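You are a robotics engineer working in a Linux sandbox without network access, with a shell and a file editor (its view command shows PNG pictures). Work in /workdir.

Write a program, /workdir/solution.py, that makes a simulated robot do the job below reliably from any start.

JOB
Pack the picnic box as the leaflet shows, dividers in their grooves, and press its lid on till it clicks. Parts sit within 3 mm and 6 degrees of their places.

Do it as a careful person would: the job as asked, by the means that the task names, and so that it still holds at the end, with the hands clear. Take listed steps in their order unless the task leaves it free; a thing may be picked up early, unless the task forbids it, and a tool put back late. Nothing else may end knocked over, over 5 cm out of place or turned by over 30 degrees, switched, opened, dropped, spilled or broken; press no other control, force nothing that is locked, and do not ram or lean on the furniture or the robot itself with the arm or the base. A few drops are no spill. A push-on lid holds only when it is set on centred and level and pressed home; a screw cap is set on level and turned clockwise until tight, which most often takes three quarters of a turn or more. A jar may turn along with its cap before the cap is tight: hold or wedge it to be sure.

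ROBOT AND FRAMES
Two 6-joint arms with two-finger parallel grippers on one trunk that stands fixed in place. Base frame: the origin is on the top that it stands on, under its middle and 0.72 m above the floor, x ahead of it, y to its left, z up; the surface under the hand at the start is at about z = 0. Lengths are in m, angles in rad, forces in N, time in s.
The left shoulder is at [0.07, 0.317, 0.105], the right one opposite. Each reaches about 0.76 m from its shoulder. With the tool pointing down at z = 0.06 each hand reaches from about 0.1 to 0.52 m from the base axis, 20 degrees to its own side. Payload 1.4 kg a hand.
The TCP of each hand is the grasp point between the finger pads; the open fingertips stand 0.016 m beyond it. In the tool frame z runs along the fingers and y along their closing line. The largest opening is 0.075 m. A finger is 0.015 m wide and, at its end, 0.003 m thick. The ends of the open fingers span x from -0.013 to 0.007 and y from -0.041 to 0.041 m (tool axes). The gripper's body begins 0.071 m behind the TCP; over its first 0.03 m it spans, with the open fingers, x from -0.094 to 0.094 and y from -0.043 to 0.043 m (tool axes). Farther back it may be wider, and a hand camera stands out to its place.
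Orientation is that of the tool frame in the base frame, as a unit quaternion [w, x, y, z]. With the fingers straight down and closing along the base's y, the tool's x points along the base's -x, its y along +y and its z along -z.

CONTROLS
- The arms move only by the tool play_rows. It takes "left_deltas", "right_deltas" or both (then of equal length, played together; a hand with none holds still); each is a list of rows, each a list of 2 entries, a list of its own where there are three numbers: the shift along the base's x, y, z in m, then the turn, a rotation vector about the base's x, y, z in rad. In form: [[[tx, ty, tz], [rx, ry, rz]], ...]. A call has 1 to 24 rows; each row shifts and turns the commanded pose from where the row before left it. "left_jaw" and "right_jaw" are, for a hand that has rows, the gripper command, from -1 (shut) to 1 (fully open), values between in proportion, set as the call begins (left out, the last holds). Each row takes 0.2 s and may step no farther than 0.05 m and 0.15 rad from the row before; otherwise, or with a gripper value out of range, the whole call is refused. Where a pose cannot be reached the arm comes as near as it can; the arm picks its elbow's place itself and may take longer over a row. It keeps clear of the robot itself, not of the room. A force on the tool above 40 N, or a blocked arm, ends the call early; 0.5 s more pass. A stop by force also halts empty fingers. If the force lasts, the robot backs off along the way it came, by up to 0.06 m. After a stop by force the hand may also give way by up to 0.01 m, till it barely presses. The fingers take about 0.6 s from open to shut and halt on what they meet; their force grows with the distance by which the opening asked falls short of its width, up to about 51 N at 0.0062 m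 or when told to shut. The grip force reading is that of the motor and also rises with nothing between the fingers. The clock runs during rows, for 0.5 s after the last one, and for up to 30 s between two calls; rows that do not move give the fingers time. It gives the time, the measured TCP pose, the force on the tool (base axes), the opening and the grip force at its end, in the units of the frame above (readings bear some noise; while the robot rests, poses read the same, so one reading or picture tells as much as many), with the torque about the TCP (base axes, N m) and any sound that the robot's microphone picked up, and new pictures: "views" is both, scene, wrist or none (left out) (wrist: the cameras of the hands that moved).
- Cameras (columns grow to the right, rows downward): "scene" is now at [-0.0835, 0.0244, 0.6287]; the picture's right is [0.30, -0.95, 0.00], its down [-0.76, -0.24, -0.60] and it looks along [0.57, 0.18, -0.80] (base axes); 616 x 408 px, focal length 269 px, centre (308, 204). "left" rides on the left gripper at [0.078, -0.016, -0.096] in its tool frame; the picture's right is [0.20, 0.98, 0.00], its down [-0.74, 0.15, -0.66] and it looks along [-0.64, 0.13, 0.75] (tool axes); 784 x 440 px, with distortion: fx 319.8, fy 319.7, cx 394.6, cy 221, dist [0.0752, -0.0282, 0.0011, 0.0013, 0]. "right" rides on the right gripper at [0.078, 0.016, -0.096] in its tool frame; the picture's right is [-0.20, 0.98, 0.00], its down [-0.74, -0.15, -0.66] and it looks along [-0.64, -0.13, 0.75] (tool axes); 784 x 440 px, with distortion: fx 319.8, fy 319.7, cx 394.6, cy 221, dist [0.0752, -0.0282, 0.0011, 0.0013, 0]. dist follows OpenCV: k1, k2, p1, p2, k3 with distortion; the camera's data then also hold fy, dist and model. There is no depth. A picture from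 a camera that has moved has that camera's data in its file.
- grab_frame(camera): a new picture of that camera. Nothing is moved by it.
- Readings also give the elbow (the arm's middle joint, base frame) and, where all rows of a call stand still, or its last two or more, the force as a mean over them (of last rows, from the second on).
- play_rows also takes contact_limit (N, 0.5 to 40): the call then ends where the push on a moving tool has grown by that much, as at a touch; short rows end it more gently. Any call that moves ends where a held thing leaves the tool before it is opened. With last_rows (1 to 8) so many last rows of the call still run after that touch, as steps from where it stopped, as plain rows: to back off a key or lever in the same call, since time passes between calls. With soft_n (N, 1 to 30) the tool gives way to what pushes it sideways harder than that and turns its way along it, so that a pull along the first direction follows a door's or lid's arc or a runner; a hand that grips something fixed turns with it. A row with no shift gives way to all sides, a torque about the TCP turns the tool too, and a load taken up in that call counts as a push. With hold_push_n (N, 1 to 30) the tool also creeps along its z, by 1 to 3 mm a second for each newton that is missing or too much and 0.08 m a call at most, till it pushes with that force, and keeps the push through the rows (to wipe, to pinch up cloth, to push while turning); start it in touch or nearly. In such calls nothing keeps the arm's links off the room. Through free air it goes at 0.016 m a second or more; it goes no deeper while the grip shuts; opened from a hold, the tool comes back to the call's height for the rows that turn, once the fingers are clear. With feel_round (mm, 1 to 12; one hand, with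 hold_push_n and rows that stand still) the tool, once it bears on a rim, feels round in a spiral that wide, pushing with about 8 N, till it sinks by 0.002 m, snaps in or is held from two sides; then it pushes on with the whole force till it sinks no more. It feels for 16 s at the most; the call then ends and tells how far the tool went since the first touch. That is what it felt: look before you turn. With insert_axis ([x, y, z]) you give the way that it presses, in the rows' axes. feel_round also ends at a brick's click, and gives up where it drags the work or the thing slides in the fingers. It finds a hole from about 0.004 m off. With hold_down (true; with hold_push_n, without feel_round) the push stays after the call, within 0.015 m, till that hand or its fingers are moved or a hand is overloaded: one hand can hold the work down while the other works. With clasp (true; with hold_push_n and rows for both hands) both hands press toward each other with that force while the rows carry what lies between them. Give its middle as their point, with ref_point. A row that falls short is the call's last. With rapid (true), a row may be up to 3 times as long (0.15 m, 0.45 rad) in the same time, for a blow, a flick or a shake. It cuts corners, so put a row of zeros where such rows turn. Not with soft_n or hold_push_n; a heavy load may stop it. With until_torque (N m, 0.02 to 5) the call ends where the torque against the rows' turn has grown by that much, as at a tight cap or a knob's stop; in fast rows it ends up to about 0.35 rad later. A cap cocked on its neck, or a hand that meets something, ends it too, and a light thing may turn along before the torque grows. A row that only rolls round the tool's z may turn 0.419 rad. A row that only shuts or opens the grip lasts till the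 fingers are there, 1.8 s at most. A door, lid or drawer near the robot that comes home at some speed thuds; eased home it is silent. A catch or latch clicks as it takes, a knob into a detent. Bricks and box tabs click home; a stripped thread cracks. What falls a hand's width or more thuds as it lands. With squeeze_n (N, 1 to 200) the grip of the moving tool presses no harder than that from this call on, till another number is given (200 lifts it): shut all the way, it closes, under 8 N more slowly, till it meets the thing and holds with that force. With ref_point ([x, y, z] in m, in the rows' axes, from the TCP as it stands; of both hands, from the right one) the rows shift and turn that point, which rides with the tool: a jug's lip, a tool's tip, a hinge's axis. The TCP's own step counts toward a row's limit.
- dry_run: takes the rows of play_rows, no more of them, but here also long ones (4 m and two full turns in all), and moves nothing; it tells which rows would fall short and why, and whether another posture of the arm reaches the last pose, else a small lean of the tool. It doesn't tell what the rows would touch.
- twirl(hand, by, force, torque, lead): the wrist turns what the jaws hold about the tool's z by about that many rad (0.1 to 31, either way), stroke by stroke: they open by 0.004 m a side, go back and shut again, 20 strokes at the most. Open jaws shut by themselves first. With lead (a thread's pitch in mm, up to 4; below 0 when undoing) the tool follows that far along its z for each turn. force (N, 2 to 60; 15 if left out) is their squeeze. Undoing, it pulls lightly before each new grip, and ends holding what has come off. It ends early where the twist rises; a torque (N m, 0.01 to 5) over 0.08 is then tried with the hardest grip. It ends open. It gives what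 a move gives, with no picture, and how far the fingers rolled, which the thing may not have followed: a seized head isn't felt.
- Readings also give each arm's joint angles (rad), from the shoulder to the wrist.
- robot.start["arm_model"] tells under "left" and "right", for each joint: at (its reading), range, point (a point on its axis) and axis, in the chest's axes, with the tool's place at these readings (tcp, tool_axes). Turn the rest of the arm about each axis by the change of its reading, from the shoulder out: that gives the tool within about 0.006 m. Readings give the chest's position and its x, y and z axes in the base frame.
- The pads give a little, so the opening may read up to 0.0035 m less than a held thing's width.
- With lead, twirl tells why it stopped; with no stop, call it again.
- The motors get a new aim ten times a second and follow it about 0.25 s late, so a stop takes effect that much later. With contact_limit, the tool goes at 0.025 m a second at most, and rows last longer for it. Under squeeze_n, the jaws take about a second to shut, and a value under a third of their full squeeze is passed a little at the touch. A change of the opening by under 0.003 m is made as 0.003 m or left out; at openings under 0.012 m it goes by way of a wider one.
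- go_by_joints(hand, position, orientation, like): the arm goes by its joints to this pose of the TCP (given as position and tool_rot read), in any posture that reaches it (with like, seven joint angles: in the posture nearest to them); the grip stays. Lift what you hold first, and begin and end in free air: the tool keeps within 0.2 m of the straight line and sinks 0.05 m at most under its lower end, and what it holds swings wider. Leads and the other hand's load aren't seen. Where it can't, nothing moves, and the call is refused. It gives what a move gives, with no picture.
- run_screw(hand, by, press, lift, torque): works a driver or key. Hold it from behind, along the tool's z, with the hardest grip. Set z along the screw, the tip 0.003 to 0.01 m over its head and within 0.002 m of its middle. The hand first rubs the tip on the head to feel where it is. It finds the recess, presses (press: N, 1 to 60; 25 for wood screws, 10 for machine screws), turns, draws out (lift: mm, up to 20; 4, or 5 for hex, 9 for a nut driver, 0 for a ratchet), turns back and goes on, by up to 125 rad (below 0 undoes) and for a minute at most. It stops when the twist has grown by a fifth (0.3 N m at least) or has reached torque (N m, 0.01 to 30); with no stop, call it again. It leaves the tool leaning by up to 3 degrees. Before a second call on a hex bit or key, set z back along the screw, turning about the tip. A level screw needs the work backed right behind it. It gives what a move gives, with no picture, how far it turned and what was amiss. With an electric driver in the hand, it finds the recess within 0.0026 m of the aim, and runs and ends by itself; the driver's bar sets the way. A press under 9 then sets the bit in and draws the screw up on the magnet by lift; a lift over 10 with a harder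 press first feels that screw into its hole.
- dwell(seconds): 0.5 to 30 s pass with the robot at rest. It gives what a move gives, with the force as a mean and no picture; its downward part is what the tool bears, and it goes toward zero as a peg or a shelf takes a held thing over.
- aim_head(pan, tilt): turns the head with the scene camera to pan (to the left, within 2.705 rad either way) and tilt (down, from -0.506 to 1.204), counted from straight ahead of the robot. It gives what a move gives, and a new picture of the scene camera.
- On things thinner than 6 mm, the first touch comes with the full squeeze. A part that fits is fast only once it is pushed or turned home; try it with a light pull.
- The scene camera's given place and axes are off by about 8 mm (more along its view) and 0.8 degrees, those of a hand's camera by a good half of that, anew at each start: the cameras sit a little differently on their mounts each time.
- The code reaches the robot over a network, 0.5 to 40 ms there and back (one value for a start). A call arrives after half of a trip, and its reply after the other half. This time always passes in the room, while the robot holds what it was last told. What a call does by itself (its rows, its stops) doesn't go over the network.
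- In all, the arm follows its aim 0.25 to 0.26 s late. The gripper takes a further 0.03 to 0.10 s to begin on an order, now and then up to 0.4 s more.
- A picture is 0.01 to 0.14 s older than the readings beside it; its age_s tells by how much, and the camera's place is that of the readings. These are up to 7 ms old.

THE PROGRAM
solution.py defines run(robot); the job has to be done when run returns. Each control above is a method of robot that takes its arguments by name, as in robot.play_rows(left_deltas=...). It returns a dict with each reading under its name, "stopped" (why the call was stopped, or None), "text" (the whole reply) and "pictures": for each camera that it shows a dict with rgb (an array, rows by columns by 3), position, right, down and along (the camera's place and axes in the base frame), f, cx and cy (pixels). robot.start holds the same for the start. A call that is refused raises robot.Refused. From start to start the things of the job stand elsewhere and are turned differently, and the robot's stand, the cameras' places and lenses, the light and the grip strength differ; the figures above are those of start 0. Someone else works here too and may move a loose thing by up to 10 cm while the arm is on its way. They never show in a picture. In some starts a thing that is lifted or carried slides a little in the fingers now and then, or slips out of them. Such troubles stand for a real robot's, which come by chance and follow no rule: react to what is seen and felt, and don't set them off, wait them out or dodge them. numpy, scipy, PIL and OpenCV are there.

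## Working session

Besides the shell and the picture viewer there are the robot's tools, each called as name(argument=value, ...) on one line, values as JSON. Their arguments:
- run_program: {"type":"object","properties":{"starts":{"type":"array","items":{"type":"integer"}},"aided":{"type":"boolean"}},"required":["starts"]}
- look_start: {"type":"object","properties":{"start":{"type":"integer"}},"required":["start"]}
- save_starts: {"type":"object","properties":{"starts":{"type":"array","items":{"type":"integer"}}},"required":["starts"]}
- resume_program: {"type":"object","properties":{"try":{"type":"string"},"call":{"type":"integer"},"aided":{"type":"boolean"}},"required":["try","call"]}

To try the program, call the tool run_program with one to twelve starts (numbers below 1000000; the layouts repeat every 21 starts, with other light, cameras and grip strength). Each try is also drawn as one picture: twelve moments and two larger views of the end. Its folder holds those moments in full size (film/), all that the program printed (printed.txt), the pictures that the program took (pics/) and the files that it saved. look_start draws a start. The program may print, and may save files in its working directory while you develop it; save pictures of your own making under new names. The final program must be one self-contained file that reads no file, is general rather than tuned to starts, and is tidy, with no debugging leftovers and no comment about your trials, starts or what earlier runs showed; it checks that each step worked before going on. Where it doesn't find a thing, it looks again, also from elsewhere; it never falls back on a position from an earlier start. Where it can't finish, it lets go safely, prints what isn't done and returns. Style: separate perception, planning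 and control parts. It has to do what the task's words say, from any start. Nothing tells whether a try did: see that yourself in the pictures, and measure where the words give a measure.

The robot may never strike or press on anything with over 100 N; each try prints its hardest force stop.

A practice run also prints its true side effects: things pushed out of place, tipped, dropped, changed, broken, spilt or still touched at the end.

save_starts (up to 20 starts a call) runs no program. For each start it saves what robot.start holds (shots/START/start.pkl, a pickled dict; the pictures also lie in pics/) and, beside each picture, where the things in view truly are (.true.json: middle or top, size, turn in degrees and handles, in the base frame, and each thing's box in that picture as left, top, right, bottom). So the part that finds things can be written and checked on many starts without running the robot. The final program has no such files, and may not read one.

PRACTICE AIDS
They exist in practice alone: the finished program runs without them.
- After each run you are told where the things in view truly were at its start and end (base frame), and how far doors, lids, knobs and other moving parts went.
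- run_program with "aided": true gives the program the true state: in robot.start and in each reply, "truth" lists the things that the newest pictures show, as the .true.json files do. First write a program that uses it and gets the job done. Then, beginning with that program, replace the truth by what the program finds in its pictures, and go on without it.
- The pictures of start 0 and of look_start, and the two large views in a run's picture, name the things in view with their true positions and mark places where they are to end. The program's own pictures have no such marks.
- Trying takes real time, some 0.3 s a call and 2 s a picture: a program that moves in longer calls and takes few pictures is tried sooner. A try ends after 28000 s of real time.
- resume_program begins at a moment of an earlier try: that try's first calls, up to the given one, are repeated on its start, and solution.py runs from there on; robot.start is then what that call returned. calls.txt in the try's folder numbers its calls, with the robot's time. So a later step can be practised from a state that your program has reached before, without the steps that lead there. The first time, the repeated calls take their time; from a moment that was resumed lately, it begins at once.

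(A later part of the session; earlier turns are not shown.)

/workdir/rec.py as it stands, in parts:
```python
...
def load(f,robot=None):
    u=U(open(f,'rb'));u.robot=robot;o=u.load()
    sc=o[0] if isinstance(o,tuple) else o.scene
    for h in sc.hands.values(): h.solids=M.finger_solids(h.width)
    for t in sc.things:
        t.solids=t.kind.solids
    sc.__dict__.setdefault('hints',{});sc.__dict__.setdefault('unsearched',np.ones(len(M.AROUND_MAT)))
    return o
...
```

run_program(starts=[3,4,5,6,8,10,11,12,14,16,17,18], aided=true)

```text
start 3: the program ran to its end; ended at 197 s after 161 calls; force stops 0; side effects: picnic roll3 broken; picture: runs/023_start3/film.png
truly, at the start (base frame, m): seaweed rice roll middle [0.622, 0.701, 0.018], turned -69.0 degrees; long divider middle [0.297, 0.021, 0.026], turned -135.0 degrees; short divider middle [0.269, 0.049, 0.026], turned -135.0 degrees; sauce bottle middle [0.357, -0.022, 0.02], turned 137.0 degrees; seaweed rice roll middle [0.525, 0.668, 0.015], turned -142.0 degrees; seaweed rice roll middle [0.287, 0.355, 0.021], turned 97.0 degrees; seaweed rice roll middle [0.355, 0.545, 0.015], turned -34.0 degrees; fluted cup middle [0.466, 0.401, 0.017], turned -24.0 degrees; rice cake middle [0.092, 0.132, 0.022], turned 64.0 degrees; fluted cup middle [0.268, 0.282, 0.017], turned 139.0 degrees; rice cake middle [0.168, 0.19, 0.022], turned -139.0 degrees; omelette slice middle [0.218, 0.071, 0.021], turned -150.0 degrees; omelette slice middle [0.302, -0.09, 0.01], turned 130.0 degrees; snap lid middle [0.687, 0.441, 0.031], turned 38.0 degrees; flags drawer middle [0.437, -0.414, 0.042], slid to 0.0 (shut 0.0, open 0.22); cupcake middle [0.532, -0.409, 0.192]
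truly, at the end (base frame, m): seaweed rice roll middle [0.623, 0.701, 0.018], turned -69.0 degrees; long divider middle [0.297, 0.021, 0.026], turned -135.0 degrees; short divider middle [0.269, 0.049, 0.026], turned -135.0 degrees; sauce bottle middle [0.357, -0.022, 0.02], turned 137.0 degrees; seaweed rice roll middle [0.525, 0.668, 0.015], turned -142.0 degrees; seaweed rice roll middle [0.288, 0.356, 0.021], turned 103.0 degrees; seaweed rice roll middle [0.355, 0.545, 0.015], turned -34.0 degrees; fluted cup middle [0.466, 0.401, 0.017], turned -24.0 degrees; rice cake middle [0.092, 0.132, 0.022], turned 64.0 degrees; fluted cup middle [0.268, 0.282, 0.017], turned 139.0 degrees; rice cake middle [0.168, 0.19, 0.022], turned -139.0 degrees; omelette slice middle [0.218, 0.071, 0.021], turned -150.0 degrees; omelette slice middle [0.302, -0.09, 0.01], turned 130.0 degrees; snap lid middle [0.687, 0.441, 0.031], turned 39.0 degrees; picnic box middle [0.395, 0.239, 0.019], turned -135.0 degrees; picnic lunch kit board middle [0.438, 0.297, 0.009], turned -135.0 degrees
truly, parts that move: flags drawer slides from 0 (shut) to 220 (open) mm: 0 at the start, 0 to 0 on the way, 0 at the end

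start 4: the program ran to its end; ended at 199 s after 161 calls; force stops 0; side effects: picnic roll4 broken; picture: runs/023_start4/film.png
truly, at the start (base frame, m): seaweed rice roll middle [0.471, 0.632, 0.015], turned 173.0 degrees; long divider middle [0.297, 0.021, 0.026], turned -135.0 degrees; short divider middle [0.269, 0.049, 0.026], turned -135.0 degrees; sauce bottle middle [0.145, -0.015, 0.01], turned 130.0 degrees; seaweed rice roll middle [0.612, 0.682, 0.021], turned 57.0 degrees; seaweed rice roll middle [0.541, 0.534, 0.021], turned -135.0 degrees; seaweed rice roll middle [0.266, 0.481, 0.015], turned -107.0 degrees; fluted cup middle [0.358, 0.423, 0.017], turned -167.0 degrees; rice cake middle [0.165, 0.349, 0.016], turned 100.0 degrees; fluted cup middle [0.243, 0.391, 0.011], turned 67.0 degrees; rice cake middle [0.103, 0.161, 0.022], turned 174.0 degrees; omelette slice middle [0.26, 0.168, 0.021], turned -27.0 degrees; omelette slice middle [0.328, -0.032, 0.02], turned -142.0 degrees; snap lid middle [0.704, 0.487, 0.031], turned 144.0 degrees; flags drawer middle [0.437, -0.414, 0.042], slid to 0.0 (shut 0.0, open 0.22); candles drawer middle [0.437, -0.414, -0.098], slid to 0.0 (shut 0.0, open 0.22)
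truly, at the end (base frame, m): seaweed rice roll middle [0.471, 0.632, 0.015], turned 173.0 degrees; long divider middle [0.297, 0.021, 0.026], turned -135.0 degrees; short divider middle [0.269, 0.049, 0.026], turned -135.0 degrees; sauce bottle middle [0.145, -0.015, 0.01], turned 130.0 degrees; seaweed rice roll middle [0.612, 0.682, 0.021], turned 57.0 degrees; seaweed rice roll middle [0.541, 0.534, 0.021], turned -135.0 degrees; seaweed rice roll middle [0.266, 0.481, 0.015], turned -105.0 degrees; fluted cup middle [0.358, 0.423, 0.017], turned -167.0 degrees; rice cake middle [0.165, 0.349, 0.016], turned 100.0 degrees; fluted cup middle [0.243, 0.391, 0.011], turned 67.0 degrees; rice cake middle [0.103, 0.161, 0.022], turned 174.0 degrees; omelette slice middle [0.26, 0.168, 0.021], turned -27.0 degrees; omelette slice middle [0.328, -0.032, 0.02], turned -142.0 degrees; snap lid middle [0.704, 0.487, 0.031], turned 144.0 degrees; flags drawer middle [0.437, -0.414, 0.042], slid to 0.0 (shut 0.0, open 0.22); picnic lunch kit board middle [0.438, 0.297, 0.009], turned -135.0 degrees
truly, parts that move: flags drawer slides from 0 (shut) to 220 (open) mm: 0 at the start, 0 to 0 on the way, 0 at the end; candles drawer slides from 0 (shut) to 220 (open) mm: 0 at the start, 0 to 0 on the way, 0 at the end

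start 5: the program ran to its end; ended at 194 s after 164 calls; force stops 0; side effects: picnic roll2 broken; picture: runs/023_start5/film.png
truly, at the start (base frame, m): seaweed rice roll middle [0.221, 0.355, 0.021], turned 28.0 degrees; long divider middle [0.445, -0.325, 0.026], turned -90.0 degrees; short divider middle [0.405, -0.325, 0.026], turned -90.0 degrees; sauce bottle middle [0.498, -0.394, 0.026], turned -116.0 degrees; seaweed rice roll middle [0.184, 0.224, 0.018], turned 80.0 degrees; seaweed rice roll middle [0.255, 0.21, 0.021], turned -90.0 degrees; seaweed rice roll middle [0.141, 0.006, 0.015], turned -156.0 degrees; fluted cup middle [0.092, 0.073, 0.011], turned 175.0 degrees; rice cake middle [0.214, -0.232, 0.022], turned -10.0 degrees; fluted cup middle [0.105, -0.114, 0.011], turned -135.0 degrees; rice cake middle [0.219, -0.304, 0.022], turned -40.0 degrees; omelette slice middle [0.331, -0.309, 0.021], turned 21.0 degrees; omelette slice middle [0.315, -0.445, 0.018], turned 162.0 degrees; snap lid middle [0.385, 0.24, 0.031], turned -90.0 degrees; picnic box middle [0.36, -0.102, 0.019], turned -90.0 degrees; picnic lunch kit board middle [0.35, -0.03, 0.009], turned -90.0 degrees
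truly, at the end (base frame, m): seaweed rice roll middle [0.221, 0.355, 0.021], turned 28.0 degrees; long divider middle [0.445, -0.325, 0.026], turned -90.0 degrees; short divider middle [0.405, -0.325, 0.026], turned -90.0 degrees; sauce bottle middle [0.498, -0.394, 0.026], turned -116.0 degrees; seaweed rice roll middle [0.181, 0.224, 0.018], turned 90.0 degrees; seaweed rice roll middle [0.255, 0.21, 0.021], turned -90.0 degrees; seaweed rice roll middle [0.141, 0.006, 0.015], turned -156.0 degrees; fluted cup middle [0.092, 0.073, 0.011], turned 175.0 degrees; rice cake middle [0.214, -0.232, 0.022], turned -10.0 degrees; fluted cup middle [0.105, -0.114, 0.011], turned -135.0 degrees; rice cake middle [0.219, -0.304, 0.022], turned -40.0 degrees; omelette slice middle [0.331, -0.309, 0.021], turned 21.0 degrees; omelette slice middle [0.315, -0.446, 0.018], turned 163.0 degrees; snap lid middle [0.385, 0.24, 0.031], turned -90.0 degrees; picnic box middle [0.36, -0.102, 0.019], turned -90.0 degrees; picnic lunch kit board middle [0.35, -0.03, 0.009], turned -90.0 degrees

start 6: the program ran to its end; ended at 186 s after 161 calls; force stops 0; side effects: picnic roll3 broken; picture: runs/023_start6/film.png
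truly, at the start (base frame, m): seaweed rice roll middle [0.535, 0.62, 0.019], turned 166.0 degrees; long divider middle [0.297, 0.021, 0.026], turned -135.0 degrees; short divider middle [0.269, 0.049, 0.026], turned -135.0 degrees; sauce bottle middle [0.198, 0.041, 0.026], turned -72.0 degrees; seaweed rice roll middle [0.569, 0.74, 0.015], turned 125.0 degrees; seaweed rice roll middle [0.541, 0.534, 0.021], turned -135.0 degrees; seaweed rice roll middle [0.368, 0.587, 0.015], turned 153.0 degrees; fluted cup middle [0.456, 0.414, 0.017], turned 22.0 degrees; rice cake middle [0.296, 0.303, 0.022], turned -9.0 degrees; fluted cup middle [0.242, 0.385, 0.011], turned 114.0 degrees; rice cake middle [0.136, 0.078, 0.022], turned 153.0 degrees; omelette slice middle [0.242, 0.171, 0.021], turned -19.0 degrees; omelette slice middle [0.152, 0.004, 0.019], turned -179.0 degrees; snap lid middle [0.654, 0.463, 0.031], turned -135.0 degrees; flags drawer middle [0.437, -0.414, 0.042], slid to 0.0 (shut 0.0, open 0.22); candles drawer middle [0.437, -0.414, -0.098], slid to 0.0 (shut 0.0, open 0.22)
truly, at the end (base frame, m): seaweed rice roll middle [0.535, 0.62, 0.019], turned 166.0 degrees; long divider middle [0.297, 0.021, 0.026], turned -135.0 degrees; short divider middle [0.269, 0.049, 0.026], turned -135.0 degrees; sauce bottle middle [0.198, 0.041, 0.026], turned -72.0 degrees; seaweed rice roll middle [0.569, 0.74, 0.015], turned 125.0 degrees; seaweed rice roll middle [0.543, 0.535, 0.021], turned -141.0 degrees; fluted cup middle [0.456, 0.414, 0.017], turned 22.0 degrees; rice cake middle [0.296, 0.303, 0.022], turned -9.0 degrees; fluted cup middle [0.242, 0.385, 0.011], turned 114.0 degrees; rice cake middle [0.136, 0.078, 0.022], turned 153.0 degrees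; omelette slice middle [0.242, 0.171, 0.021], turned -19.0 degrees; omelette slice middle [0.152, 0.004, 0.019], turned -179.0 degrees; snap lid middle [0.654, 0.463, 0.031], turned -135.0 degrees; flags drawer middle [0.437, -0.414, 0.042], slid to 0.0 (shut 0.0, open 0.22); picnic lunch kit board middle [0.438, 0.297, 0.009], turned -135.0 degrees; candles drawer middle [0.437, -0.414, -0.098], slid to 0.0 (shut 0.0, open 0.22)
truly, parts that move: flags drawer slides from 0 (shut) to 220 (open) mm: 0 at the start, 0 to 0 on the way, 0 at the end; candles drawer slides from 0 (shut) to 220 (open) mm: 0 at the start, 0 to 0 on the way, 0 at the end

start 8: the program ran to its end; ended at 199 s after 161 calls; force stops 0; side effects: picnic roll4 broken; picture: runs/023_start8/film.png
truly, at the start (base frame, m): seaweed rice roll middle [0.644, 0.65, 0.021], turned 40.0 degrees; long divider middle [0.297, 0.021, 0.026], turned -135.0 degrees; short divider middle [0.269, 0.049, 0.026], turned -135.0 degrees; sauce bottle middle [0.176, 0.052, 0.026], turned 93.0 degrees; seaweed rice roll middle [0.604, 0.694, 0.018], turned -53.0 degrees; seaweed rice roll middle [0.436, 0.649, 0.015], turned 46.0 degrees; seaweed rice roll middle [0.426, 0.442, 0.021], turned 161.0 degrees; fluted cup middle [0.341, 0.409, 0.017], turned -72.0 degrees; fluted cup middle [0.253, 0.308, 0.017], turned 43.0 degrees; rice cake middle [0.086, 0.097, 0.022], turned -142.0 degrees; omelette slice middle [0.36, 0.023, 0.021], turned 52.0 degrees; omelette slice middle [0.31, -0.054, 0.019], turned -68.0 degrees; snap lid middle [0.721, 0.489, 0.031], turned 42.0 degrees; flags drawer middle [0.437, -0.414, 0.042], slid to 0.0 (shut 0.0, open 0.22); candles drawer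 middle [0.437, -0.414, -0.098], slid to 0.0 (shut 0.0, open 0.22); picnic lunch kit board middle [0.438, 0.297, 0.009], turned -135.0 degrees
truly, at the end (base frame, m): seaweed rice roll middle [0.644, 0.65, 0.021], turned 40.0 degrees; long divider middle [0.297, 0.021, 0.026], turned -135.0 degrees; short divider middle [0.269, 0.049, 0.026], turned -135.0 degrees; sauce bottle middle [0.176, 0.052, 0.026], turned 93.0 degrees; seaweed rice roll middle [0.436, 0.649, 0.015], turned 46.0 degrees; seaweed rice roll middle [0.427, 0.442, 0.021], turned 151.0 degrees; fluted cup middle [0.341, 0.409, 0.017], turned -72.0 degrees; fluted cup middle [0.253, 0.308, 0.017], turned 43.0 degrees; rice cake middle [0.086, 0.097, 0.022], turned -142.0 degrees; omelette slice middle [0.36, 0.023, 0.021], turned 52.0 degrees; omelette slice middle [0.311, -0.055, 0.019], turned -67.0 degrees; snap lid middle [0.721, 0.489, 0.031], turned 42.0 degrees; picnic lunch kit board middle [0.438, 0.297, 0.009], turned -135.0 degrees; picnic box middle [0.395, 0.239, 0.019], turned -135.0 degrees; flags drawer middle [0.437, -0.414, 0.042], slid to 0.0 (shut 0.0, open 0.22); candles drawer middle [0.437, -0.414, -0.098], slid to 0.0 (shut 0.0, open 0.22)
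truly, parts that move: flags drawer slides from 0 (shut) to 220 (open) mm: 0 at the start, 0 to 0 on the way, 0 at the end; candles drawer slides from 0 (shut) to 220 (open) mm: 0 at the start, 0 to 0 on the way, 0 at the end

start 10: the program ran to its end; ended at 193 s after 161 calls; force stops 0; side effects: picnic roll1 broken; picture: runs/023_start10/film.png
truly, at the start (base frame, m): seaweed rice roll middle [0.208, 0.358, 0.021], turned -87.0 degrees; long divider middle [0.445, -0.325, 0.026], turned -90.0 degrees; short divider middle [0.405, -0.325, 0.026], turned -90.0 degrees; sauce bottle middle [0.373, -0.33, 0.026], turned 13.0 degrees; seaweed rice roll middle [0.333, 0.386, 0.018], turned 147.0 degrees; seaweed rice roll middle [0.229, 0.207, 0.021], turned 67.0 degrees; seaweed rice roll middle [0.232, 0.145, 0.021], turned -179.0 degrees; fluted cup middle [0.114, -0.012, 0.011], turned -86.0 degrees; rice cake middle [0.184, -0.192, 0.016], turned 41.0 degrees; fluted cup middle [0.152, -0.095, 0.011], turned 103.0 degrees; rice cake middle [0.277, -0.42, 0.022], turned -154.0 degrees; omelette slice middle [0.301, -0.264, 0.021], turned -52.0 degrees; omelette slice middle [0.315, -0.325, 0.021], turned -90.0 degrees; snap lid middle [0.385, 0.24, 0.031], turned -90.0 degrees; picnic box middle [0.36, -0.102, 0.019], turned -90.0 degrees; picnic lunch kit board middle [0.35, -0.03, 0.009], turned -90.0 degrees
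truly, at the end (base frame, m): seaweed rice roll middle [0.209, 0.359, 0.021], turned -79.0 degrees; long divider middle [0.445, -0.325, 0.026], turned -90.0 degrees; short divider middle [0.405, -0.325, 0.026], turned -90.0 degrees; sauce bottle middle [0.373, -0.33, 0.026], turned 13.0 degrees; seaweed rice roll middle [0.333, 0.386, 0.018], turned 147.0 degrees; seaweed rice roll middle [0.229, 0.207, 0.021], turned 67.0 degrees; seaweed rice roll middle [0.232, 0.145, 0.021], turned -179.0 degrees; fluted cup middle [0.114, -0.012, 0.011], turned -86.0 degrees; rice cake middle [0.184, -0.192, 0.016], turned 41.0 degrees; fluted cup middle [0.152, -0.095, 0.011], turned 103.0 degrees; rice cake middle [0.277, -0.42, 0.022], turned -154.0 degrees; omelette slice middle [0.301, -0.264, 0.021], turned -52.0 degrees; omelette slice middle [0.315, -0.325, 0.021], turned -90.0 degrees; snap lid middle [0.385, 0.24, 0.031], turned -90.0 degrees; picnic box middle [0.36, -0.102, 0.019], turned -90.0 degrees; picnic lunch kit board middle [0.35, -0.03, 0.009], turned -90.0 degrees

start 11: the program ran to its end; ended at 187 s after 161 calls; force stops 0; side effects: none; picture: runs/023_start11/film.png
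truly, at the start (base frame, m): seaweed rice roll middle [0.648, 0.646, 0.021], turned -109.0 degrees; long divider middle [0.297, 0.021, 0.026], turned -135.0 degrees; short divider middle [0.269, 0.049, 0.026], turned -135.0 degrees; sauce bottle middle [0.239, 0.064, 0.026], turned 7.0 degrees; seaweed rice roll middle [0.549, 0.663, 0.015], turned -79.0 degrees; seaweed rice roll middle [0.554, 0.515, 0.021], turned -37.0 degrees; seaweed rice roll middle [0.412, 0.406, 0.021], turned -139.0 degrees; fluted cup middle [0.257, 0.483, 0.011], turned 107.0 degrees; rice cake middle [0.142, 0.237, 0.016], turned 121.0 degrees; fluted cup middle [0.222, 0.311, 0.015], turned -35.0 degrees; rice cake middle [0.103, 0.129, 0.022], turned -136.0 degrees; omelette slice middle [0.222, 0.148, 0.021], turned 73.0 degrees; omelette slice middle [0.18, 0.009, 0.021], turned 158.0 degrees; snap lid middle [0.679, 0.45, 0.031], turned -123.0 degrees; flags drawer middle [0.437, -0.414, 0.042], slid to 0.0 (shut 0.0, open 0.22); candles drawer middle [0.437, -0.414, -0.098], slid to 0.0 (shut 0.0, open 0.22)
truly, at the end (base frame, m): seaweed rice roll middle [0.648, 0.646, 0.021], turned -109.0 degrees; long divider middle [0.297, 0.021, 0.026], turned -135.0 degrees; short divider middle [0.269, 0.049, 0.026], turned -135.0 degrees; sauce bottle middle [0.239, 0.064, 0.026], turned 7.0 degrees; seaweed rice roll middle [0.554, 0.515, 0.021], turned -37.0 degrees; seaweed rice roll middle [0.411, 0.407, 0.021], turned -129.0 degrees; rice cake middle [0.142, 0.237, 0.016], turned 121.0 degrees; fluted cup middle [0.222, 0.311, 0.015], turned -35.0 degrees; rice cake middle [0.103, 0.129, 0.022], turned -136.0 degrees; omelette slice middle [0.222, 0.148, 0.021], turned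 73.0 degrees; omelette slice middle [0.18, 0.009, 0.021], turned 158.0 degrees; snap lid middle [0.679, 0.45, 0.031], turned -123.0 degrees; picnic lunch kit board middle [0.438, 0.297, 0.009], turned -135.0 degrees; picnic box middle [0.395, 0.239, 0.019], turned -135.0 degrees; flags drawer middle [0.437, -0.414, 0.042], slid to 0.0 (shut 0.0, open 0.22); candles drawer middle [0.437, -0.414, -0.098], slid to 0.0 (shut 0.0, open 0.22)
truly, parts that move: flags drawer slides from 0 (shut) to 220 (open) mm: 0 at the start, 0 to 0 on the way, 0 at the end; candles drawer slides from 0 (shut) to 220 (open) mm: 0 at the start, 0 to 0 on the way, 0 at the end

start 12: the program ran to its end; ended at 197 s after 161 calls; force stops 0; side effects: picnic roll4 broken; picture: runs/023_start12/film.png
truly, at the start (base frame, m): seaweed rice roll middle [0.644, 0.653, 0.021], turned -58.0 degrees; long divider middle [0.297, 0.021, 0.026], turned -135.0 degrees; short divider middle [0.269, 0.049, 0.026], turned -135.0 degrees; sauce bottle middle [0.354, 0.004, 0.026], turned 154.0 degrees; seaweed rice roll middle [0.501, 0.726, 0.015], turned 125.0 degrees; seaweed rice roll middle [0.499, 0.567, 0.021], turned 49.0 degrees; seaweed rice roll middle [0.448, 0.449, 0.021], turned -116.0 degrees; fluted cup middle [0.346, 0.565, 0.011], turned -143.0 degrees; rice cake middle [0.136, 0.204, 0.022], turned -133.0 degrees; fluted cup middle [0.235, 0.321, 0.015], turned -43.0 degrees; rice cake middle [0.256, 0.45, 0.016], turned -76.0 degrees; omelette slice middle [0.247, 0.156, 0.021], turned -135.0 degrees; omelette slice middle [0.23, 0.101, 0.021], turned 144.0 degrees; snap lid middle [0.712, 0.465, 0.031], turned 131.0 degrees; flags drawer middle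 [0.437, -0.414, 0.042], slid to 0.0 (shut 0.0, open 0.22); candles drawer middle [0.437, -0.414, -0.098], slid to 0.0 (shut 0.0, open 0.22)
truly, at the end (base frame, m): seaweed rice roll middle [0.644, 0.653, 0.021], turned -58.0 degrees; long divider middle [0.297, 0.021, 0.026], turned -135.0 degrees; short divider middle [0.269, 0.049, 0.026], turned -135.0 degrees; sauce bottle middle [0.354, 0.004, 0.026], turned 154.0 degrees; seaweed rice roll middle [0.501, 0.726, 0.015], turned 125.0 degrees; seaweed rice roll middle [0.448, 0.45, 0.021], turned -123.0 degrees; fluted cup middle [0.346, 0.565, 0.011], turned -143.0 degrees; rice cake middle [0.136, 0.204, 0.022], turned -133.0 degrees; fluted cup middle [0.235, 0.321, 0.015], turned -43.0 degrees; omelette slice middle [0.247, 0.156, 0.021], turned -135.0 degrees; omelette slice middle [0.23, 0.101, 0.021], turned 144.0 degrees; snap lid middle [0.712, 0.465, 0.031], turned 131.0 degrees; picnic lunch kit board middle [0.438, 0.297, 0.009], turned -135.0 degrees; picnic box middle [0.395, 0.239, 0.019], turned -135.0 degrees; flags drawer middle [0.437, -0.414, 0.042], slid to 0.0 (shut 0.0, open 0.22); candles drawer middle [0.437, -0.414, -0.098], slid to 0.0 (shut 0.0, open 0.22)
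truly, parts that move: flags drawer slides from 0 (shut) to 220 (open) mm: 0 at the start, 0 to 0 on the way, 0 at the end; candles drawer slides from 0 (shut) to 220 (open) mm: 0 at the start, 0 to 0 on the way, 0 at the end

start 14: the program ran to its end; ended at 190 s after 164 calls; force stops 0; side effects: none; picture: runs/023_start14/film.png
truly, at the start (base frame, m): long divider middle [0.297, 0.021, 0.026], turned -135.0 degrees; short divider middle [0.269, 0.049, 0.026], turned -135.0 degrees; sauce bottle middle [0.163, 0.071, 0.026], turned -135.0 degrees; seaweed rice roll middle [0.639, 0.64, 0.021], turned -82.0 degrees; seaweed rice roll middle [0.541, 0.534, 0.021], turned -135.0 degrees; seaweed rice roll middle [0.395, 0.447, 0.021], turned -108.0 degrees; fluted cup middle [0.324, 0.386, 0.017], turned 139.0 degrees; rice cake middle [0.188, 0.286, 0.016], turned -16.0 degrees; fluted cup middle [0.261, 0.346, 0.015], turned -66.0 degrees; rice cake middle [0.105, 0.151, 0.022], turned -165.0 degrees; omelette slice middle [0.162, -0.001, 0.019], turned 73.0 degrees; omelette slice middle [0.238, 0.116, 0.021], turned 90.0 degrees; snap lid middle [0.654, 0.463, 0.031], turned -135.0 degrees; flags drawer middle [0.437, -0.414, 0.042], slid to 0.0 (shut 0.0, open 0.22); candles drawer middle [0.437, -0.414, -0.098], slid to 0.0 (shut 0.0, open 0.22); picnic lunch kit board middle [0.438, 0.297, 0.009], turned -135.0 degrees
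truly, at the end (base frame, m): seaweed rice roll middle [0.443, 0.711, 0.015], turned 115.0 degrees; long divider middle [0.297, 0.021, 0.026], turned -135.0 degrees; short divider middle [0.269, 0.049, 0.026], turned -135.0 degrees; sauce bottle middle [0.163, 0.071, 0.026], turned -135.0 degrees; seaweed rice roll middle [0.639, 0.64, 0.021], turned -83.0 degrees; seaweed rice roll middle [0.541, 0.534, 0.021], turned -135.0 degrees; seaweed rice roll middle [0.395, 0.448, 0.021], turned -103.0 degrees; fluted cup middle [0.324, 0.386, 0.017], turned 139.0 degrees; rice cake middle [0.188, 0.286, 0.016], turned -16.0 degrees; fluted cup middle [0.261, 0.346, 0.015], turned -66.0 degrees; rice cake middle [0.105, 0.151, 0.022], turned -165.0 degrees; omelette slice middle [0.162, -0.002, 0.019], turned 72.0 degrees; omelette slice middle [0.238, 0.116, 0.021], turned 90.0 degrees; snap lid middle [0.654, 0.463, 0.031], turned -135.0 degrees; picnic lunch kit board middle [0.438, 0.297, 0.009], turned -135.0 degrees; picnic box middle [0.395, 0.239, 0.019], turned -135.0 degrees
truly, parts that move: flags drawer slides from 0 (shut) to 220 (open) mm: 0 at the start, 0 to 0 on the way, 0 at the end; candles drawer slides from 0 (shut) to 220 (open) mm: 0 at the start, 0 to 0 on the way, 0 at the end
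Setback with the roll: it was something else

start 16: the program ran to its end; ended at 190 s after 161 calls; force stops 0; side effects: picnic roll4 broken; picture: runs/023_start16/film.png
truly, at the start (base frame, m): seaweed rice roll middle [0.479, 0.656, 0.015], turned -109.0 degrees; long divider middle [0.297, 0.021, 0.026], turned -135.0 degrees; short divider middle [0.269, 0.049, 0.026], turned -135.0 degrees; sauce bottle middle [0.175, 0.038, 0.026], turned 83.0 degrees; seaweed rice roll middle [0.646, 0.651, 0.021], turned -86.0 degrees; seaweed rice roll middle [0.541, 0.534, 0.021], turned -135.0 degrees; seaweed rice roll middle [0.457, 0.458, 0.021], turned -137.0 degrees; fluted cup middle [0.262, 0.496, 0.011], turned 84.0 degrees; rice cake middle [0.136, 0.075, 0.022], turned -172.0 degrees; fluted cup middle [0.198, 0.337, 0.011], turned 29.0 degrees; rice cake middle [0.158, 0.191, 0.022], turned 119.0 degrees; omelette slice middle [0.357, -0.035, 0.01], turned -59.0 degrees; omelette slice middle [0.24, 0.082, 0.021], turned -28.0 degrees; snap lid middle [0.684, 0.477, 0.031], turned 135.0 degrees; flags drawer middle [0.437, -0.414, 0.042], slid to 0.0 (shut 0.0, open 0.22); cupcake middle [0.532, -0.409, 0.192]
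truly, at the end (base frame, m): seaweed rice roll middle [0.479, 0.656, 0.015], turned -109.0 degrees; long divider middle [0.297, 0.021, 0.026], turned -135.0 degrees; short divider middle [0.269, 0.05, 0.026], turned -135.0 degrees; sauce bottle middle [0.175, 0.038, 0.026], turned 83.0 degrees; seaweed rice roll middle [0.541, 0.534, 0.021], turned -135.0 degrees; seaweed rice roll middle [0.457, 0.459, 0.021], turned -130.0 degrees; rice cake middle [0.136, 0.075, 0.022], turned -172.0 degrees; fluted cup middle [0.198, 0.337, 0.011], turned 29.0 degrees; rice cake middle [0.158, 0.191, 0.022], turned 119.0 degrees; omelette slice middle [0.357, -0.035, 0.01], turned -59.0 degrees; omelette slice middle [0.24, 0.082, 0.021], turned -28.0 degrees; snap lid middle [0.684, 0.477, 0.031], turned 135.0 degrees; picnic lunch kit board middle [0.438, 0.297, 0.009], turned -135.0 degrees; picnic box middle [0.395, 0.239, 0.019], turned -135.0 degrees; flags drawer middle [0.437, -0.414, 0.042], slid to 0.0 (shut 0.0, open 0.22); cupcake middle [0.532, -0.409, 0.192]
truly, parts that move: flags drawer slides from 0 (shut) to 220 (open) mm: 0 at the start, 0 to 0 on the way, 0 at the end

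start 17: the program ran to its end; ended at 198 s after 171 calls; force stops 0; side effects: none; picture: runs/023_start17/film.png
truly, at the start (base frame, m): seaweed rice roll middle [0.27, 0.362, 0.021], turned 54.0 degrees; long divider middle [0.445, -0.325, 0.026], turned -90.0 degrees; short divider middle [0.405, -0.325, 0.026], turned -90.0 degrees; sauce bottle middle [0.337, -0.366, 0.026], turned 145.0 degrees; seaweed rice roll middle [0.139, 0.209, 0.015], turned -65.0 degrees; seaweed rice roll middle [0.232, 0.15, 0.021], turned 53.0 degrees; fluted cup middle [0.109, 0.028, 0.011], turned 128.0 degrees; rice cake middle [0.161, -0.26, 0.016], turned -130.0 degrees; fluted cup middle [0.257, -0.263, 0.017], turned -84.0 degrees; rice cake middle [0.249, -0.382, 0.022], turned -164.0 degrees; omelette slice middle [0.315, -0.265, 0.021], turned -90.0 degrees; omelette slice middle [0.313, -0.458, 0.015], turned 91.0 degrees; snap lid middle [0.385, 0.24, 0.031], turned -90.0 degrees; picnic box middle [0.36, -0.102, 0.019], turned -90.0 degrees; picnic lunch kit board middle [0.35, -0.03, 0.009], turned -90.0 degrees; teal class t-shirt middle [0.303, 0.534, 0.032], its own corners (two of the hem, then the upper outer ends) [[0.224, 0.53, 0.001], [0.296, 0.538, 0.001], [0.352, 0.436, 0.001], [0.248, 0.611, 0.001]], the middle of its top edge [0.387, 0.512, 0.005], 21% lying open
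truly, at the end (base frame, m): seaweed rice roll middle [0.27, 0.362, 0.021], turned 54.0 degrees; long divider middle [0.445, -0.325, 0.026], turned -90.0 degrees; short divider middle [0.405, -0.325, 0.026], turned -90.0 degrees; sauce bottle middle [0.337, -0.366, 0.026], turned 145.0 degrees; seaweed rice roll middle [0.198, 0.394, 0.015], turned 71.0 degrees; seaweed rice roll middle [0.106, 0.162, 0.015], turned -64.0 degrees; seaweed rice roll middle [0.232, 0.15, 0.021], turned 53.0 degrees; fluted cup middle [0.109, 0.028, 0.011], turned 128.0 degrees; rice cake middle [0.161, -0.26, 0.016], turned -130.0 degrees; fluted cup middle [0.257, -0.263, 0.017], turned -84.0 degrees; rice cake middle [0.249, -0.382, 0.022], turned -164.0 degrees; omelette slice middle [0.315, -0.265, 0.021], turned -90.0 degrees; omelette slice middle [0.313, -0.458, 0.015], turned 91.0 degrees; snap lid middle [0.385, 0.24, 0.031], turned -90.0 degrees; picnic box middle [0.36, -0.102, 0.019], turned -90.0 degrees; picnic lunch kit board middle [0.35, -0.03, 0.009], turned -90.0 degrees
Setback with the roll: the roll is not where it was

start 18: the program ran to its end; ended at 184 s after 161 calls; force stops 0; side effects: none; picture: runs/023_start18/film.png
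truly, at the start (base frame, m): seaweed rice roll middle [0.67, 0.65, 0.018], turned -149.0 degrees; long divider middle [0.297, 0.021, 0.026], turned -135.0 degrees; short divider middle [0.269, 0.049, 0.026], turned -135.0 degrees; sauce bottle middle [0.163, 0.071, 0.026], turned -135.0 degrees; seaweed rice roll middle [0.438, 0.725, 0.015], turned 77.0 degrees; seaweed rice roll middle [0.559, 0.53, 0.021], turned -16.0 degrees; seaweed rice roll middle [0.356, 0.593, 0.015], turned 151.0 degrees; fluted cup middle [0.389, 0.434, 0.017], turned -118.0 degrees; rice cake middle [0.129, 0.163, 0.022], turned 137.0 degrees; fluted cup middle [0.248, 0.378, 0.011], turned 148.0 degrees; rice cake middle [0.192, 0.443, 0.016], turned -87.0 degrees; omelette slice middle [0.108, 0.022, 0.015], turned 80.0 degrees; omelette slice middle [0.257, 0.104, 0.021], turned -3.0 degrees; snap lid middle [0.654, 0.463, 0.031], turned -135.0 degrees; flags drawer middle [0.437, -0.414, 0.042], slid to 0.0 (shut 0.0, open 0.22); cupcake middle [0.532, -0.409, 0.192]
truly, at the end (base frame, m): seaweed rice roll middle [0.67, 0.65, 0.018], turned -149.0 degrees; long divider middle [0.297, 0.021, 0.026], turned -135.0 degrees; short divider middle [0.269, 0.049, 0.026], turned -135.0 degrees; sauce bottle middle [0.163, 0.071, 0.026], turned -135.0 degrees; seaweed rice roll middle [0.438, 0.725, 0.015], turned 77.0 degrees; seaweed rice roll middle [0.559, 0.53, 0.021], turned -16.0 degrees; seaweed rice roll middle [0.356, 0.593, 0.015], turned 156.0 degrees; fluted cup middle [0.389, 0.434, 0.017], turned -118.0 degrees; rice cake middle [0.129, 0.163, 0.022], turned 137.0 degrees; fluted cup middle [0.248, 0.378, 0.011], turned 148.0 degrees; omelette slice middle [0.108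, 0.022, 0.015], turned 80.0 degrees; omelette slice middle [0.257, 0.104, 0.021], turned -3.0 degrees; snap lid middle [0.654, 0.463, 0.031], turned -135.0 degrees; flags drawer middle [0.437, -0.414, 0.042], slid to 0.0 (shut 0.0, open 0.22); cupcake middle [0.532, -0.409, 0.192]; candles drawer middle [0.437, -0.414, -0.098], slid to 0.0 (shut 0.0, open 0.22)
truly, parts that move: flags drawer slides from 0 (shut) to 220 (open) mm: 0 at the start, 0 to 0 on the way, 0 at the end; candles drawer slides from 0 (shut) to 220 (open) mm: 0 at the start, 0 to 0 on the way, 0 at the end
```

```bash
cd /workdir; cat > a.py <<'E'
import pickle,glob,numpy as np
names=['1','1pre','1.5','2','2pre','1ask','2ask','3']
for f in sorted(glob.glob('runs/023_*/exp.pkl')):
    o=pickle.load(open(f,'rb'));print(f[9:-8])
    for k in range(7):
        if k in(0,1,2,4): print('  ',' | '.join('%s %.1f/%.1f%s>%.1f/%.1f'%(names[i],b[0],b[1],'!'*b[2],c[0],c[1]) for kk,i,a,b,c in o if kk==k))
E
python3 a.py
```

```text
start10
   1 34.0/0.7>34.0/0.7 | 1pre 30.8/3.3>30.8/3.0 | 1.5 29.9/3.9>29.9/4.3 | 2 30.8/4.4>30.6/3.2 | 2pre 32.9/1.6>32.9/2.0
   1 32.4/8.7>31.5/2.5 | 1pre 33.6/0.5>33.6/1.4 | 1.5 31.5/4.6>31.1/3.1 | 2 30.8/3.4>30.8/3.2 | 2pre 32.9/1.0>32.9/1.0
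   1 32.2/6.5>31.5/2.6 | 1pre 33.6/0.7>33.6/0.8 | 1.5 32.9/1.4>32.9/1.6 | 2 31.7/3.7>31.5/3.0 | 2pre 32.7/1.4>32.7/1.3
   1 33.1/1.1>33.4/1.3 | 1pre 32.4/0.9>32.4/1.2 | 1.5 30.6/6.3>30.1/3.4 | 2 31.1/9.6>29.9/3.2 | 2pre 30.1/5.4>29.9/3.5 | 1ask 28.8/6.1!>29.4/4.6 | 2ask 30.6/6.3>30.1/3.4 | 3 30.1/4.9>29.9/3.8
start11
   1 31.9/4.4>31.6/2.0 | 1pre 32.7/1.5>32.7/1.9 | 1.5 30.0/6.4>29.7/3.9 | 2 31.3/7.7>30.5/3.0 | 2pre 32.7/2.1>32.7/1.2
   1 32.9/1.2>32.9/1.3 | 1pre 32.7/1.8>32.4/1.3 | 1.5 31.9/5.9>31.1/2.8 | 2 30.5/3.6>30.5/3.1 | 2pre 29.4/6.5>29.2/5.3
   1 33.5/1.8>33.5/0.9 | 1pre 32.7/1.3>32.7/1.1 | 1.5 32.9/0.9>32.9/0.9 | 2 32.9/1.1>28.9/5.3 | 2pre 29.4/6.3>29.2/5.3
   1 34.0/0.4>34.0/0.7 | 1pre 32.9/1.4>32.9/0.8 | 1.5 32.4/1.7>32.4/1.6 | 2 31.9/11.2>30.2/3.3 | 2pre 29.4/6.3>29.4/4.3 | 1ask 33.5/0.4>33.5/0.9 | 2ask 31.6/10.2>30.2/3.7 | 3 31.6/6.3>30.8/2.7
start12
   1 34.0/0.3>34.0/0.6 | 1pre 30.4/4.4>30.4/4.2 | 1.5 33.3/10.6>31.0/3.0 | 2 32.6/9.0>31.5/2.6 | 2pre 32.8/1.4>32.8/1.5
   1 32.9/1.6>32.9/1.1 | 1pre 33.1/1.3>33.1/1.4 | 1.5 30.1/6.0>29.7/5.0 | 2 31.9/6.0>31.3/3.3 | 2pre 32.6/1.4>32.6/1.6
   1 33.7/1.1>33.7/1.2 | 1pre 32.9/1.5>32.9/1.2 | 1.5 31.7/4.4>31.3/2.6 | 2 31.0/8.1>30.2/3.6 | 2pre 29.2/6.3>29.0/5.5
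   1 33.8/1.0>33.8/1.5 | 1pre 32.9/1.2>32.9/1.0 | 1.5 27.7/9.4>24.3/5.4 | 2 26.3/9.3>25.4/4.4 | 2pre 29.3/0.8>24.7/4.5 | 1ask 30.8/0.1>30.8/0.1 | 2ask 30.8/0.0>30.8/0.1 | 3 25.6/8.8>24.8/4.5
start14
   1 34.2/0.3>34.2/0.5 | 1pre 32.4/1.5>32.4/1.4 | 1.5 33.6/0.9>30.3/3.2 | 2 32.4/1.4>31.8/2.3 | 2pre 33.0/1.6>33.0/1.6
   1 33.3/1.5>33.3/1.3 | 1pre 28.8/5.3>28.5/4.6 | 1.5 31.8/1.5>31.8/1.9 | 2 32.1/0.9>28.2/5.0 | 2pre 28.5/6.9>28.2/5.6
   1 32.4/1.2>32.4/1.0 | 1pre 32.7/0.7>32.7/0.7 | 1.5 30.9/6.0>30.3/2.6 | 2 31.2/7.4>30.0/2.6 | 2pre 30.3/6.9>29.7/3.2
   1 31.8/1.4>31.8/1.4 | 1pre 33.9/0.8>29.7/3.5 | 1.5 30.6/4.6>30.3/2.9 | 2 30.6/5.5>30.0/3.0 | 2pre 30.6/6.6>29.7/3.2 | 1ask 33.9/0.3>33.0/0.2 | 2ask 31.5/2.2>31.5/1.2 | 3 31.2/10.7>28.8/4.3
start16
   1 34.1/0.4>34.1/0.1 | 1pre 32.4/1.8>32.4/1.5 | 1.5 33.5/0.5>33.5/1.5 | 2 32.3/8.6>31.2/2.5 | 2pre 31.2/2.8>31.2/2.8
   1 30.9/4.4>30.7/3.7 | 1pre 33.0/1.5>33.0/1.9 | 1.5 35.1/1.0>31.4/2.3 | 2 32.7/1.2>32.7/1.3 | 2pre 32.9/1.1>33.0/1.5
   1 35.1/0.6>35.1/0.8 | 1pre 31.4/2.5>31.4/3.0 | 1.5 31.4/2.7>31.4/3.0 | 2 32.7/1.4>32.7/1.2 | 2pre 32.9/1.1>29.6/4.9
   1 28.2/2.8>28.1/2.2 | 1pre 27.3/1.3>27.4/1.9 | 1.5 28.7/1.4>28.7/2.4 | 2 28.1/2.0>28.2/3.3 | 2pre 28.5/2.2>28.5/3.1 | 1ask 28.9/2.8>29.3/2.0 | 2ask 30.2/0.1>30.2/0.2 | 3 27.7/2.5>27.7/2.0
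start17
   1 34.0/1.1>34.3/0.5 | 1pre 31.3/2.6>31.3/3.0 | 1.5 33.7/8.4>31.3/2.9 | 2 32.0/8.6>30.9/2.9 | 2pre 33.3/1.1>33.3/1.3
   1 34.3/0.9>34.3/0.7 | 1pre 31.3/3.0>31.3/2.5 | 1.5 30.3/5.2>30.3/4.5 | 2 32.3/10.3>30.9/3.0 | 2pre 33.0/1.6>33.3/1.7
   1 33.3/0.9>33.3/1.3 | 1pre 31.6/2.6>31.6/2.3 | 1.5 33.0/1.1>33.0/1.8 | 2 32.0/4.6>31.6/2.6 | 2pre 33.0/1.3>33.0/1.6
   1 33.7/1.0>33.7/0.7 | 1pre 33.0/1.1>33.0/1.1 | 1.5 33.3/1.1>33.3/1.3 | 2 29.9/7.2>29.6/5.5 | 2pre 32.6/0.9>32.6/2.4 | 1ask 34.0/1.0>34.0/1.8 | 2ask 30.9/3.9>30.6/2.9 | 3 30.9/5.6>30.6/3.6
start18
   1 33.9/1.0>33.9/0.9 | 1pre 33.3/1.5>33.3/0.9 | 1.5 33.6/0.3>33.6/1.0 | 2 33.3/7.4>31.1/3.0 | 2pre 32.5/1.5>32.5/1.7
   1 34.7/0.6>31.1/3.2 | 1pre 32.5/1.5>32.5/1.6 | 1.5 32.2/7.0>31.1/3.1 | 2 32.2/9.4>30.8/3.2 | 2pre 33.3/1.0>33.3/0.9
   1 32.9/7.1>31.8/2.1 | 1pre 32.9/1.4>32.9/1.1 | 1.5 33.3/0.7>33.3/1.7 | 2 32.2/4.6>31.8/2.5 | 2pre 32.9/1.4>33.3/1.3
   1 33.9/0.9>33.9/0.6 | 1pre 33.3/0.6>33.3/1.3 | 1.5 33.6/0.9>33.6/1.1 | 2 33.3/9.9>31.1/2.5 | 2pre 31.1/2.2>31.1/3.2 | 1ask 33.6/1.0>33.6/1.0 | 2ask 29.7/4.4!>29.7/4.4 | 3 31.1/6.9>30.4/3.2
start3
   1 32.7/8.0>31.5/2.2 | 1pre 32.7/1.8>32.7/1.3 | 1.5 31.2/4.2>30.8/3.9 | 2 31.9/9.7>30.4/3.8 | 2pre 29.6/4.7>29.3/4.6
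   1 32.7/1.8>32.7/1.5 | 1pre 33.1/0.8>33.1/1.6 | 1.5 31.9/3.8>31.5/2.2 | 2 31.2/3.8>31.2/2.5 | 2pre 30.8/3.2>30.8/2.6
   1 30.8/2.4>30.8/2.9 | 1pre 33.1/0.7>33.1/0.8 | 1.5 29.6/5.7>29.3/4.2 | 2 32.7/1.0>32.7/1.8 | 2pre 28.9/5.8>26.2/14.0
   1 31.2/0.5>31.2/1.1 | 1pre 30.4/1.1>30.4/1.5 | 1.5 30.4/1.4>30.4/1.3 | 2 28.9/6.4>28.1/3.3 | 2pre 30.4/1.4>30.0/2.0 | 1ask 31.2/0.9>31.2/1.1 | 2ask 30.4/1.3>30.4/1.2 | 3 28.5/10.5>27.4/5.0
start4
   1 34.0/0.8>27.2/21.1 | 1pre 32.4/1.2>32.4/1.5 | 1.5 30.8/1.4>30.8/1.7 | 2 31.2/0.7>31.2/1.0 | 2pre 29.6/2.3>29.6/2.3
   1 32.0/0.4>32.0/1.2 | 1pre 32.8/0.4>29.2/2.9 | 1.5 28.4/6.4>28.0/4.7 | 2 29.6/6.7>28.8/3.8 | 2pre 30.0/4.7>29.6/2.6
   1 31.2/2.2>30.8/1.7 | 1pre 33.2/1.0>32.8/0.7 | 1.5 30.8/15.6>24.8/7.4 | 2 27.6/8.9>26.4/3.4 | 2pre 28.0/1.5>28.0/1.8
   1 27.6/1.8>27.6/1.6 | 1pre 26.8/5.5>26.0/2.9 | 1.5 27.6/1.5>27.2/1.6 | 2 27.6/1.4>24.0/6.1 | 2pre 26.8/6.1>26.0/3.5 | 1ask 30.8/0.2>30.8/0.1 | 2ask 28.8/0.9>29.2/1.3 | 3 27.2/3.5>26.8/2.5
start5
   1 34.2/1.0>34.2/0.8 | 1pre 31.6/2.4>31.6/2.1 | 1.5 33.1/10.7>31.3/2.4 | 2 29.6/5.8>29.3/5.3 | 2pre 30.4/4.7>30.2/3.6
   1 34.5/2.3>34.8/2.4 | 1pre 32.8/0.9>33.1/1.3 | 1.5 34.5/2.0>34.5/2.4 | 2 34.8/1.7>34.8/1.9 | 2pre 33.1/1.7>33.1/2.0
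   1 33.6/2.0>33.6/2.4 | 1pre 32.8/2.0>32.8/2.1 | 1.5 32.5/1.9>32.2/1.2 | 2 32.8/2.9>32.8/2.2 | 2pre 33.1/1.5>28.7/5.7
   1 34.2/2.3>33.9/1.1 | 1pre 33.3/1.3>33.3/2.6 | 1.5 33.9/2.5>33.9/2.1 | 2 34.2/2.5>34.2/0.7 | 2pre 32.5/1.4>32.5/1.1 | 1ask 33.9/2.8>33.9/1.9 | 2ask 32.5/2.5>32.5/2.4 | 3 32.2/2.6>26.4/15.2
start6
   1 34.3/0.3>34.3/1.1 | 1pre 31.7/1.7>31.7/2.3 | 1.5 31.7/3.8>31.5/2.3 | 2 31.7/10.3>30.4/3.9 | 2pre 30.2/3.7>30.2/4.2
   1 34.3/0.9>29.4/8.7 | 1pre 33.5/1.2>33.5/1.0 | 1.5 32.8/1.4>32.8/1.4 | 2 32.5/2.5>32.2/1.6 | 2pre 29.1/5.2>29.1/4.9
   1 32.5/1.4>32.5/0.9 | 1pre 32.8/1.0>32.8/1.3 | 1.5 32.5/1.8>32.2/1.7 | 2 30.7/5.2>30.2/3.6 | 2pre 32.5/1.1>32.5/1.4
   1 34.6/1.2>30.9/2.6 | 1pre 33.3/0.8>33.3/1.1 | 1.5 33.3/0.7>33.3/1.4 | 2 30.7/3.1>30.7/2.9 | 2pre 29.1/6.8>28.9/6.4 | 1ask 34.1/1.4>34.1/1.1 | 2ask 30.4/3.1!>30.4/2.8 | 3 30.4/3.6>30.4/3.5
start8
   1 34.2/1.0>34.2/1.0 | 1pre 31.4/3.0>31.4/2.9 | 1.5 33.6/0.8>33.6/1.1 | 2 30.1/8.3>29.4/5.2 | 2pre 30.1/7.4>29.4/4.6
   1 32.3/4.3>32.0/2.4 | 1pre 33.3/0.9>33.3/1.4 | 1.5 30.4/5.3>30.1/4.3 | 2 32.0/3.5>31.7/2.7 | 2pre 33.0/1.6>28.5/5.4
   1 33.6/0.9>33.6/1.2 | 1pre 33.6/0.9>33.6/1.1 | 1.5 32.6/1.0>25.0/19.6 | 2 26.9/6.9>26.2/2.9 | 2pre 27.8/1.7>27.8/2.2
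   1 29.1/1.7>28.8/0.6 | 1pre 29.8/0.6>23.4/17.9 | 1.5 25.9/8.8>25.0/3.2 | 2 26.2/2.1>26.2/1.5 | 2pre 26.6/1.4>26.6/2.1 | 1ask 28.8/0.6>28.8/0.4 | 2ask 29.1/0.4>29.1/0.0 | 3 25.3/6.0>25.0/3.4
```

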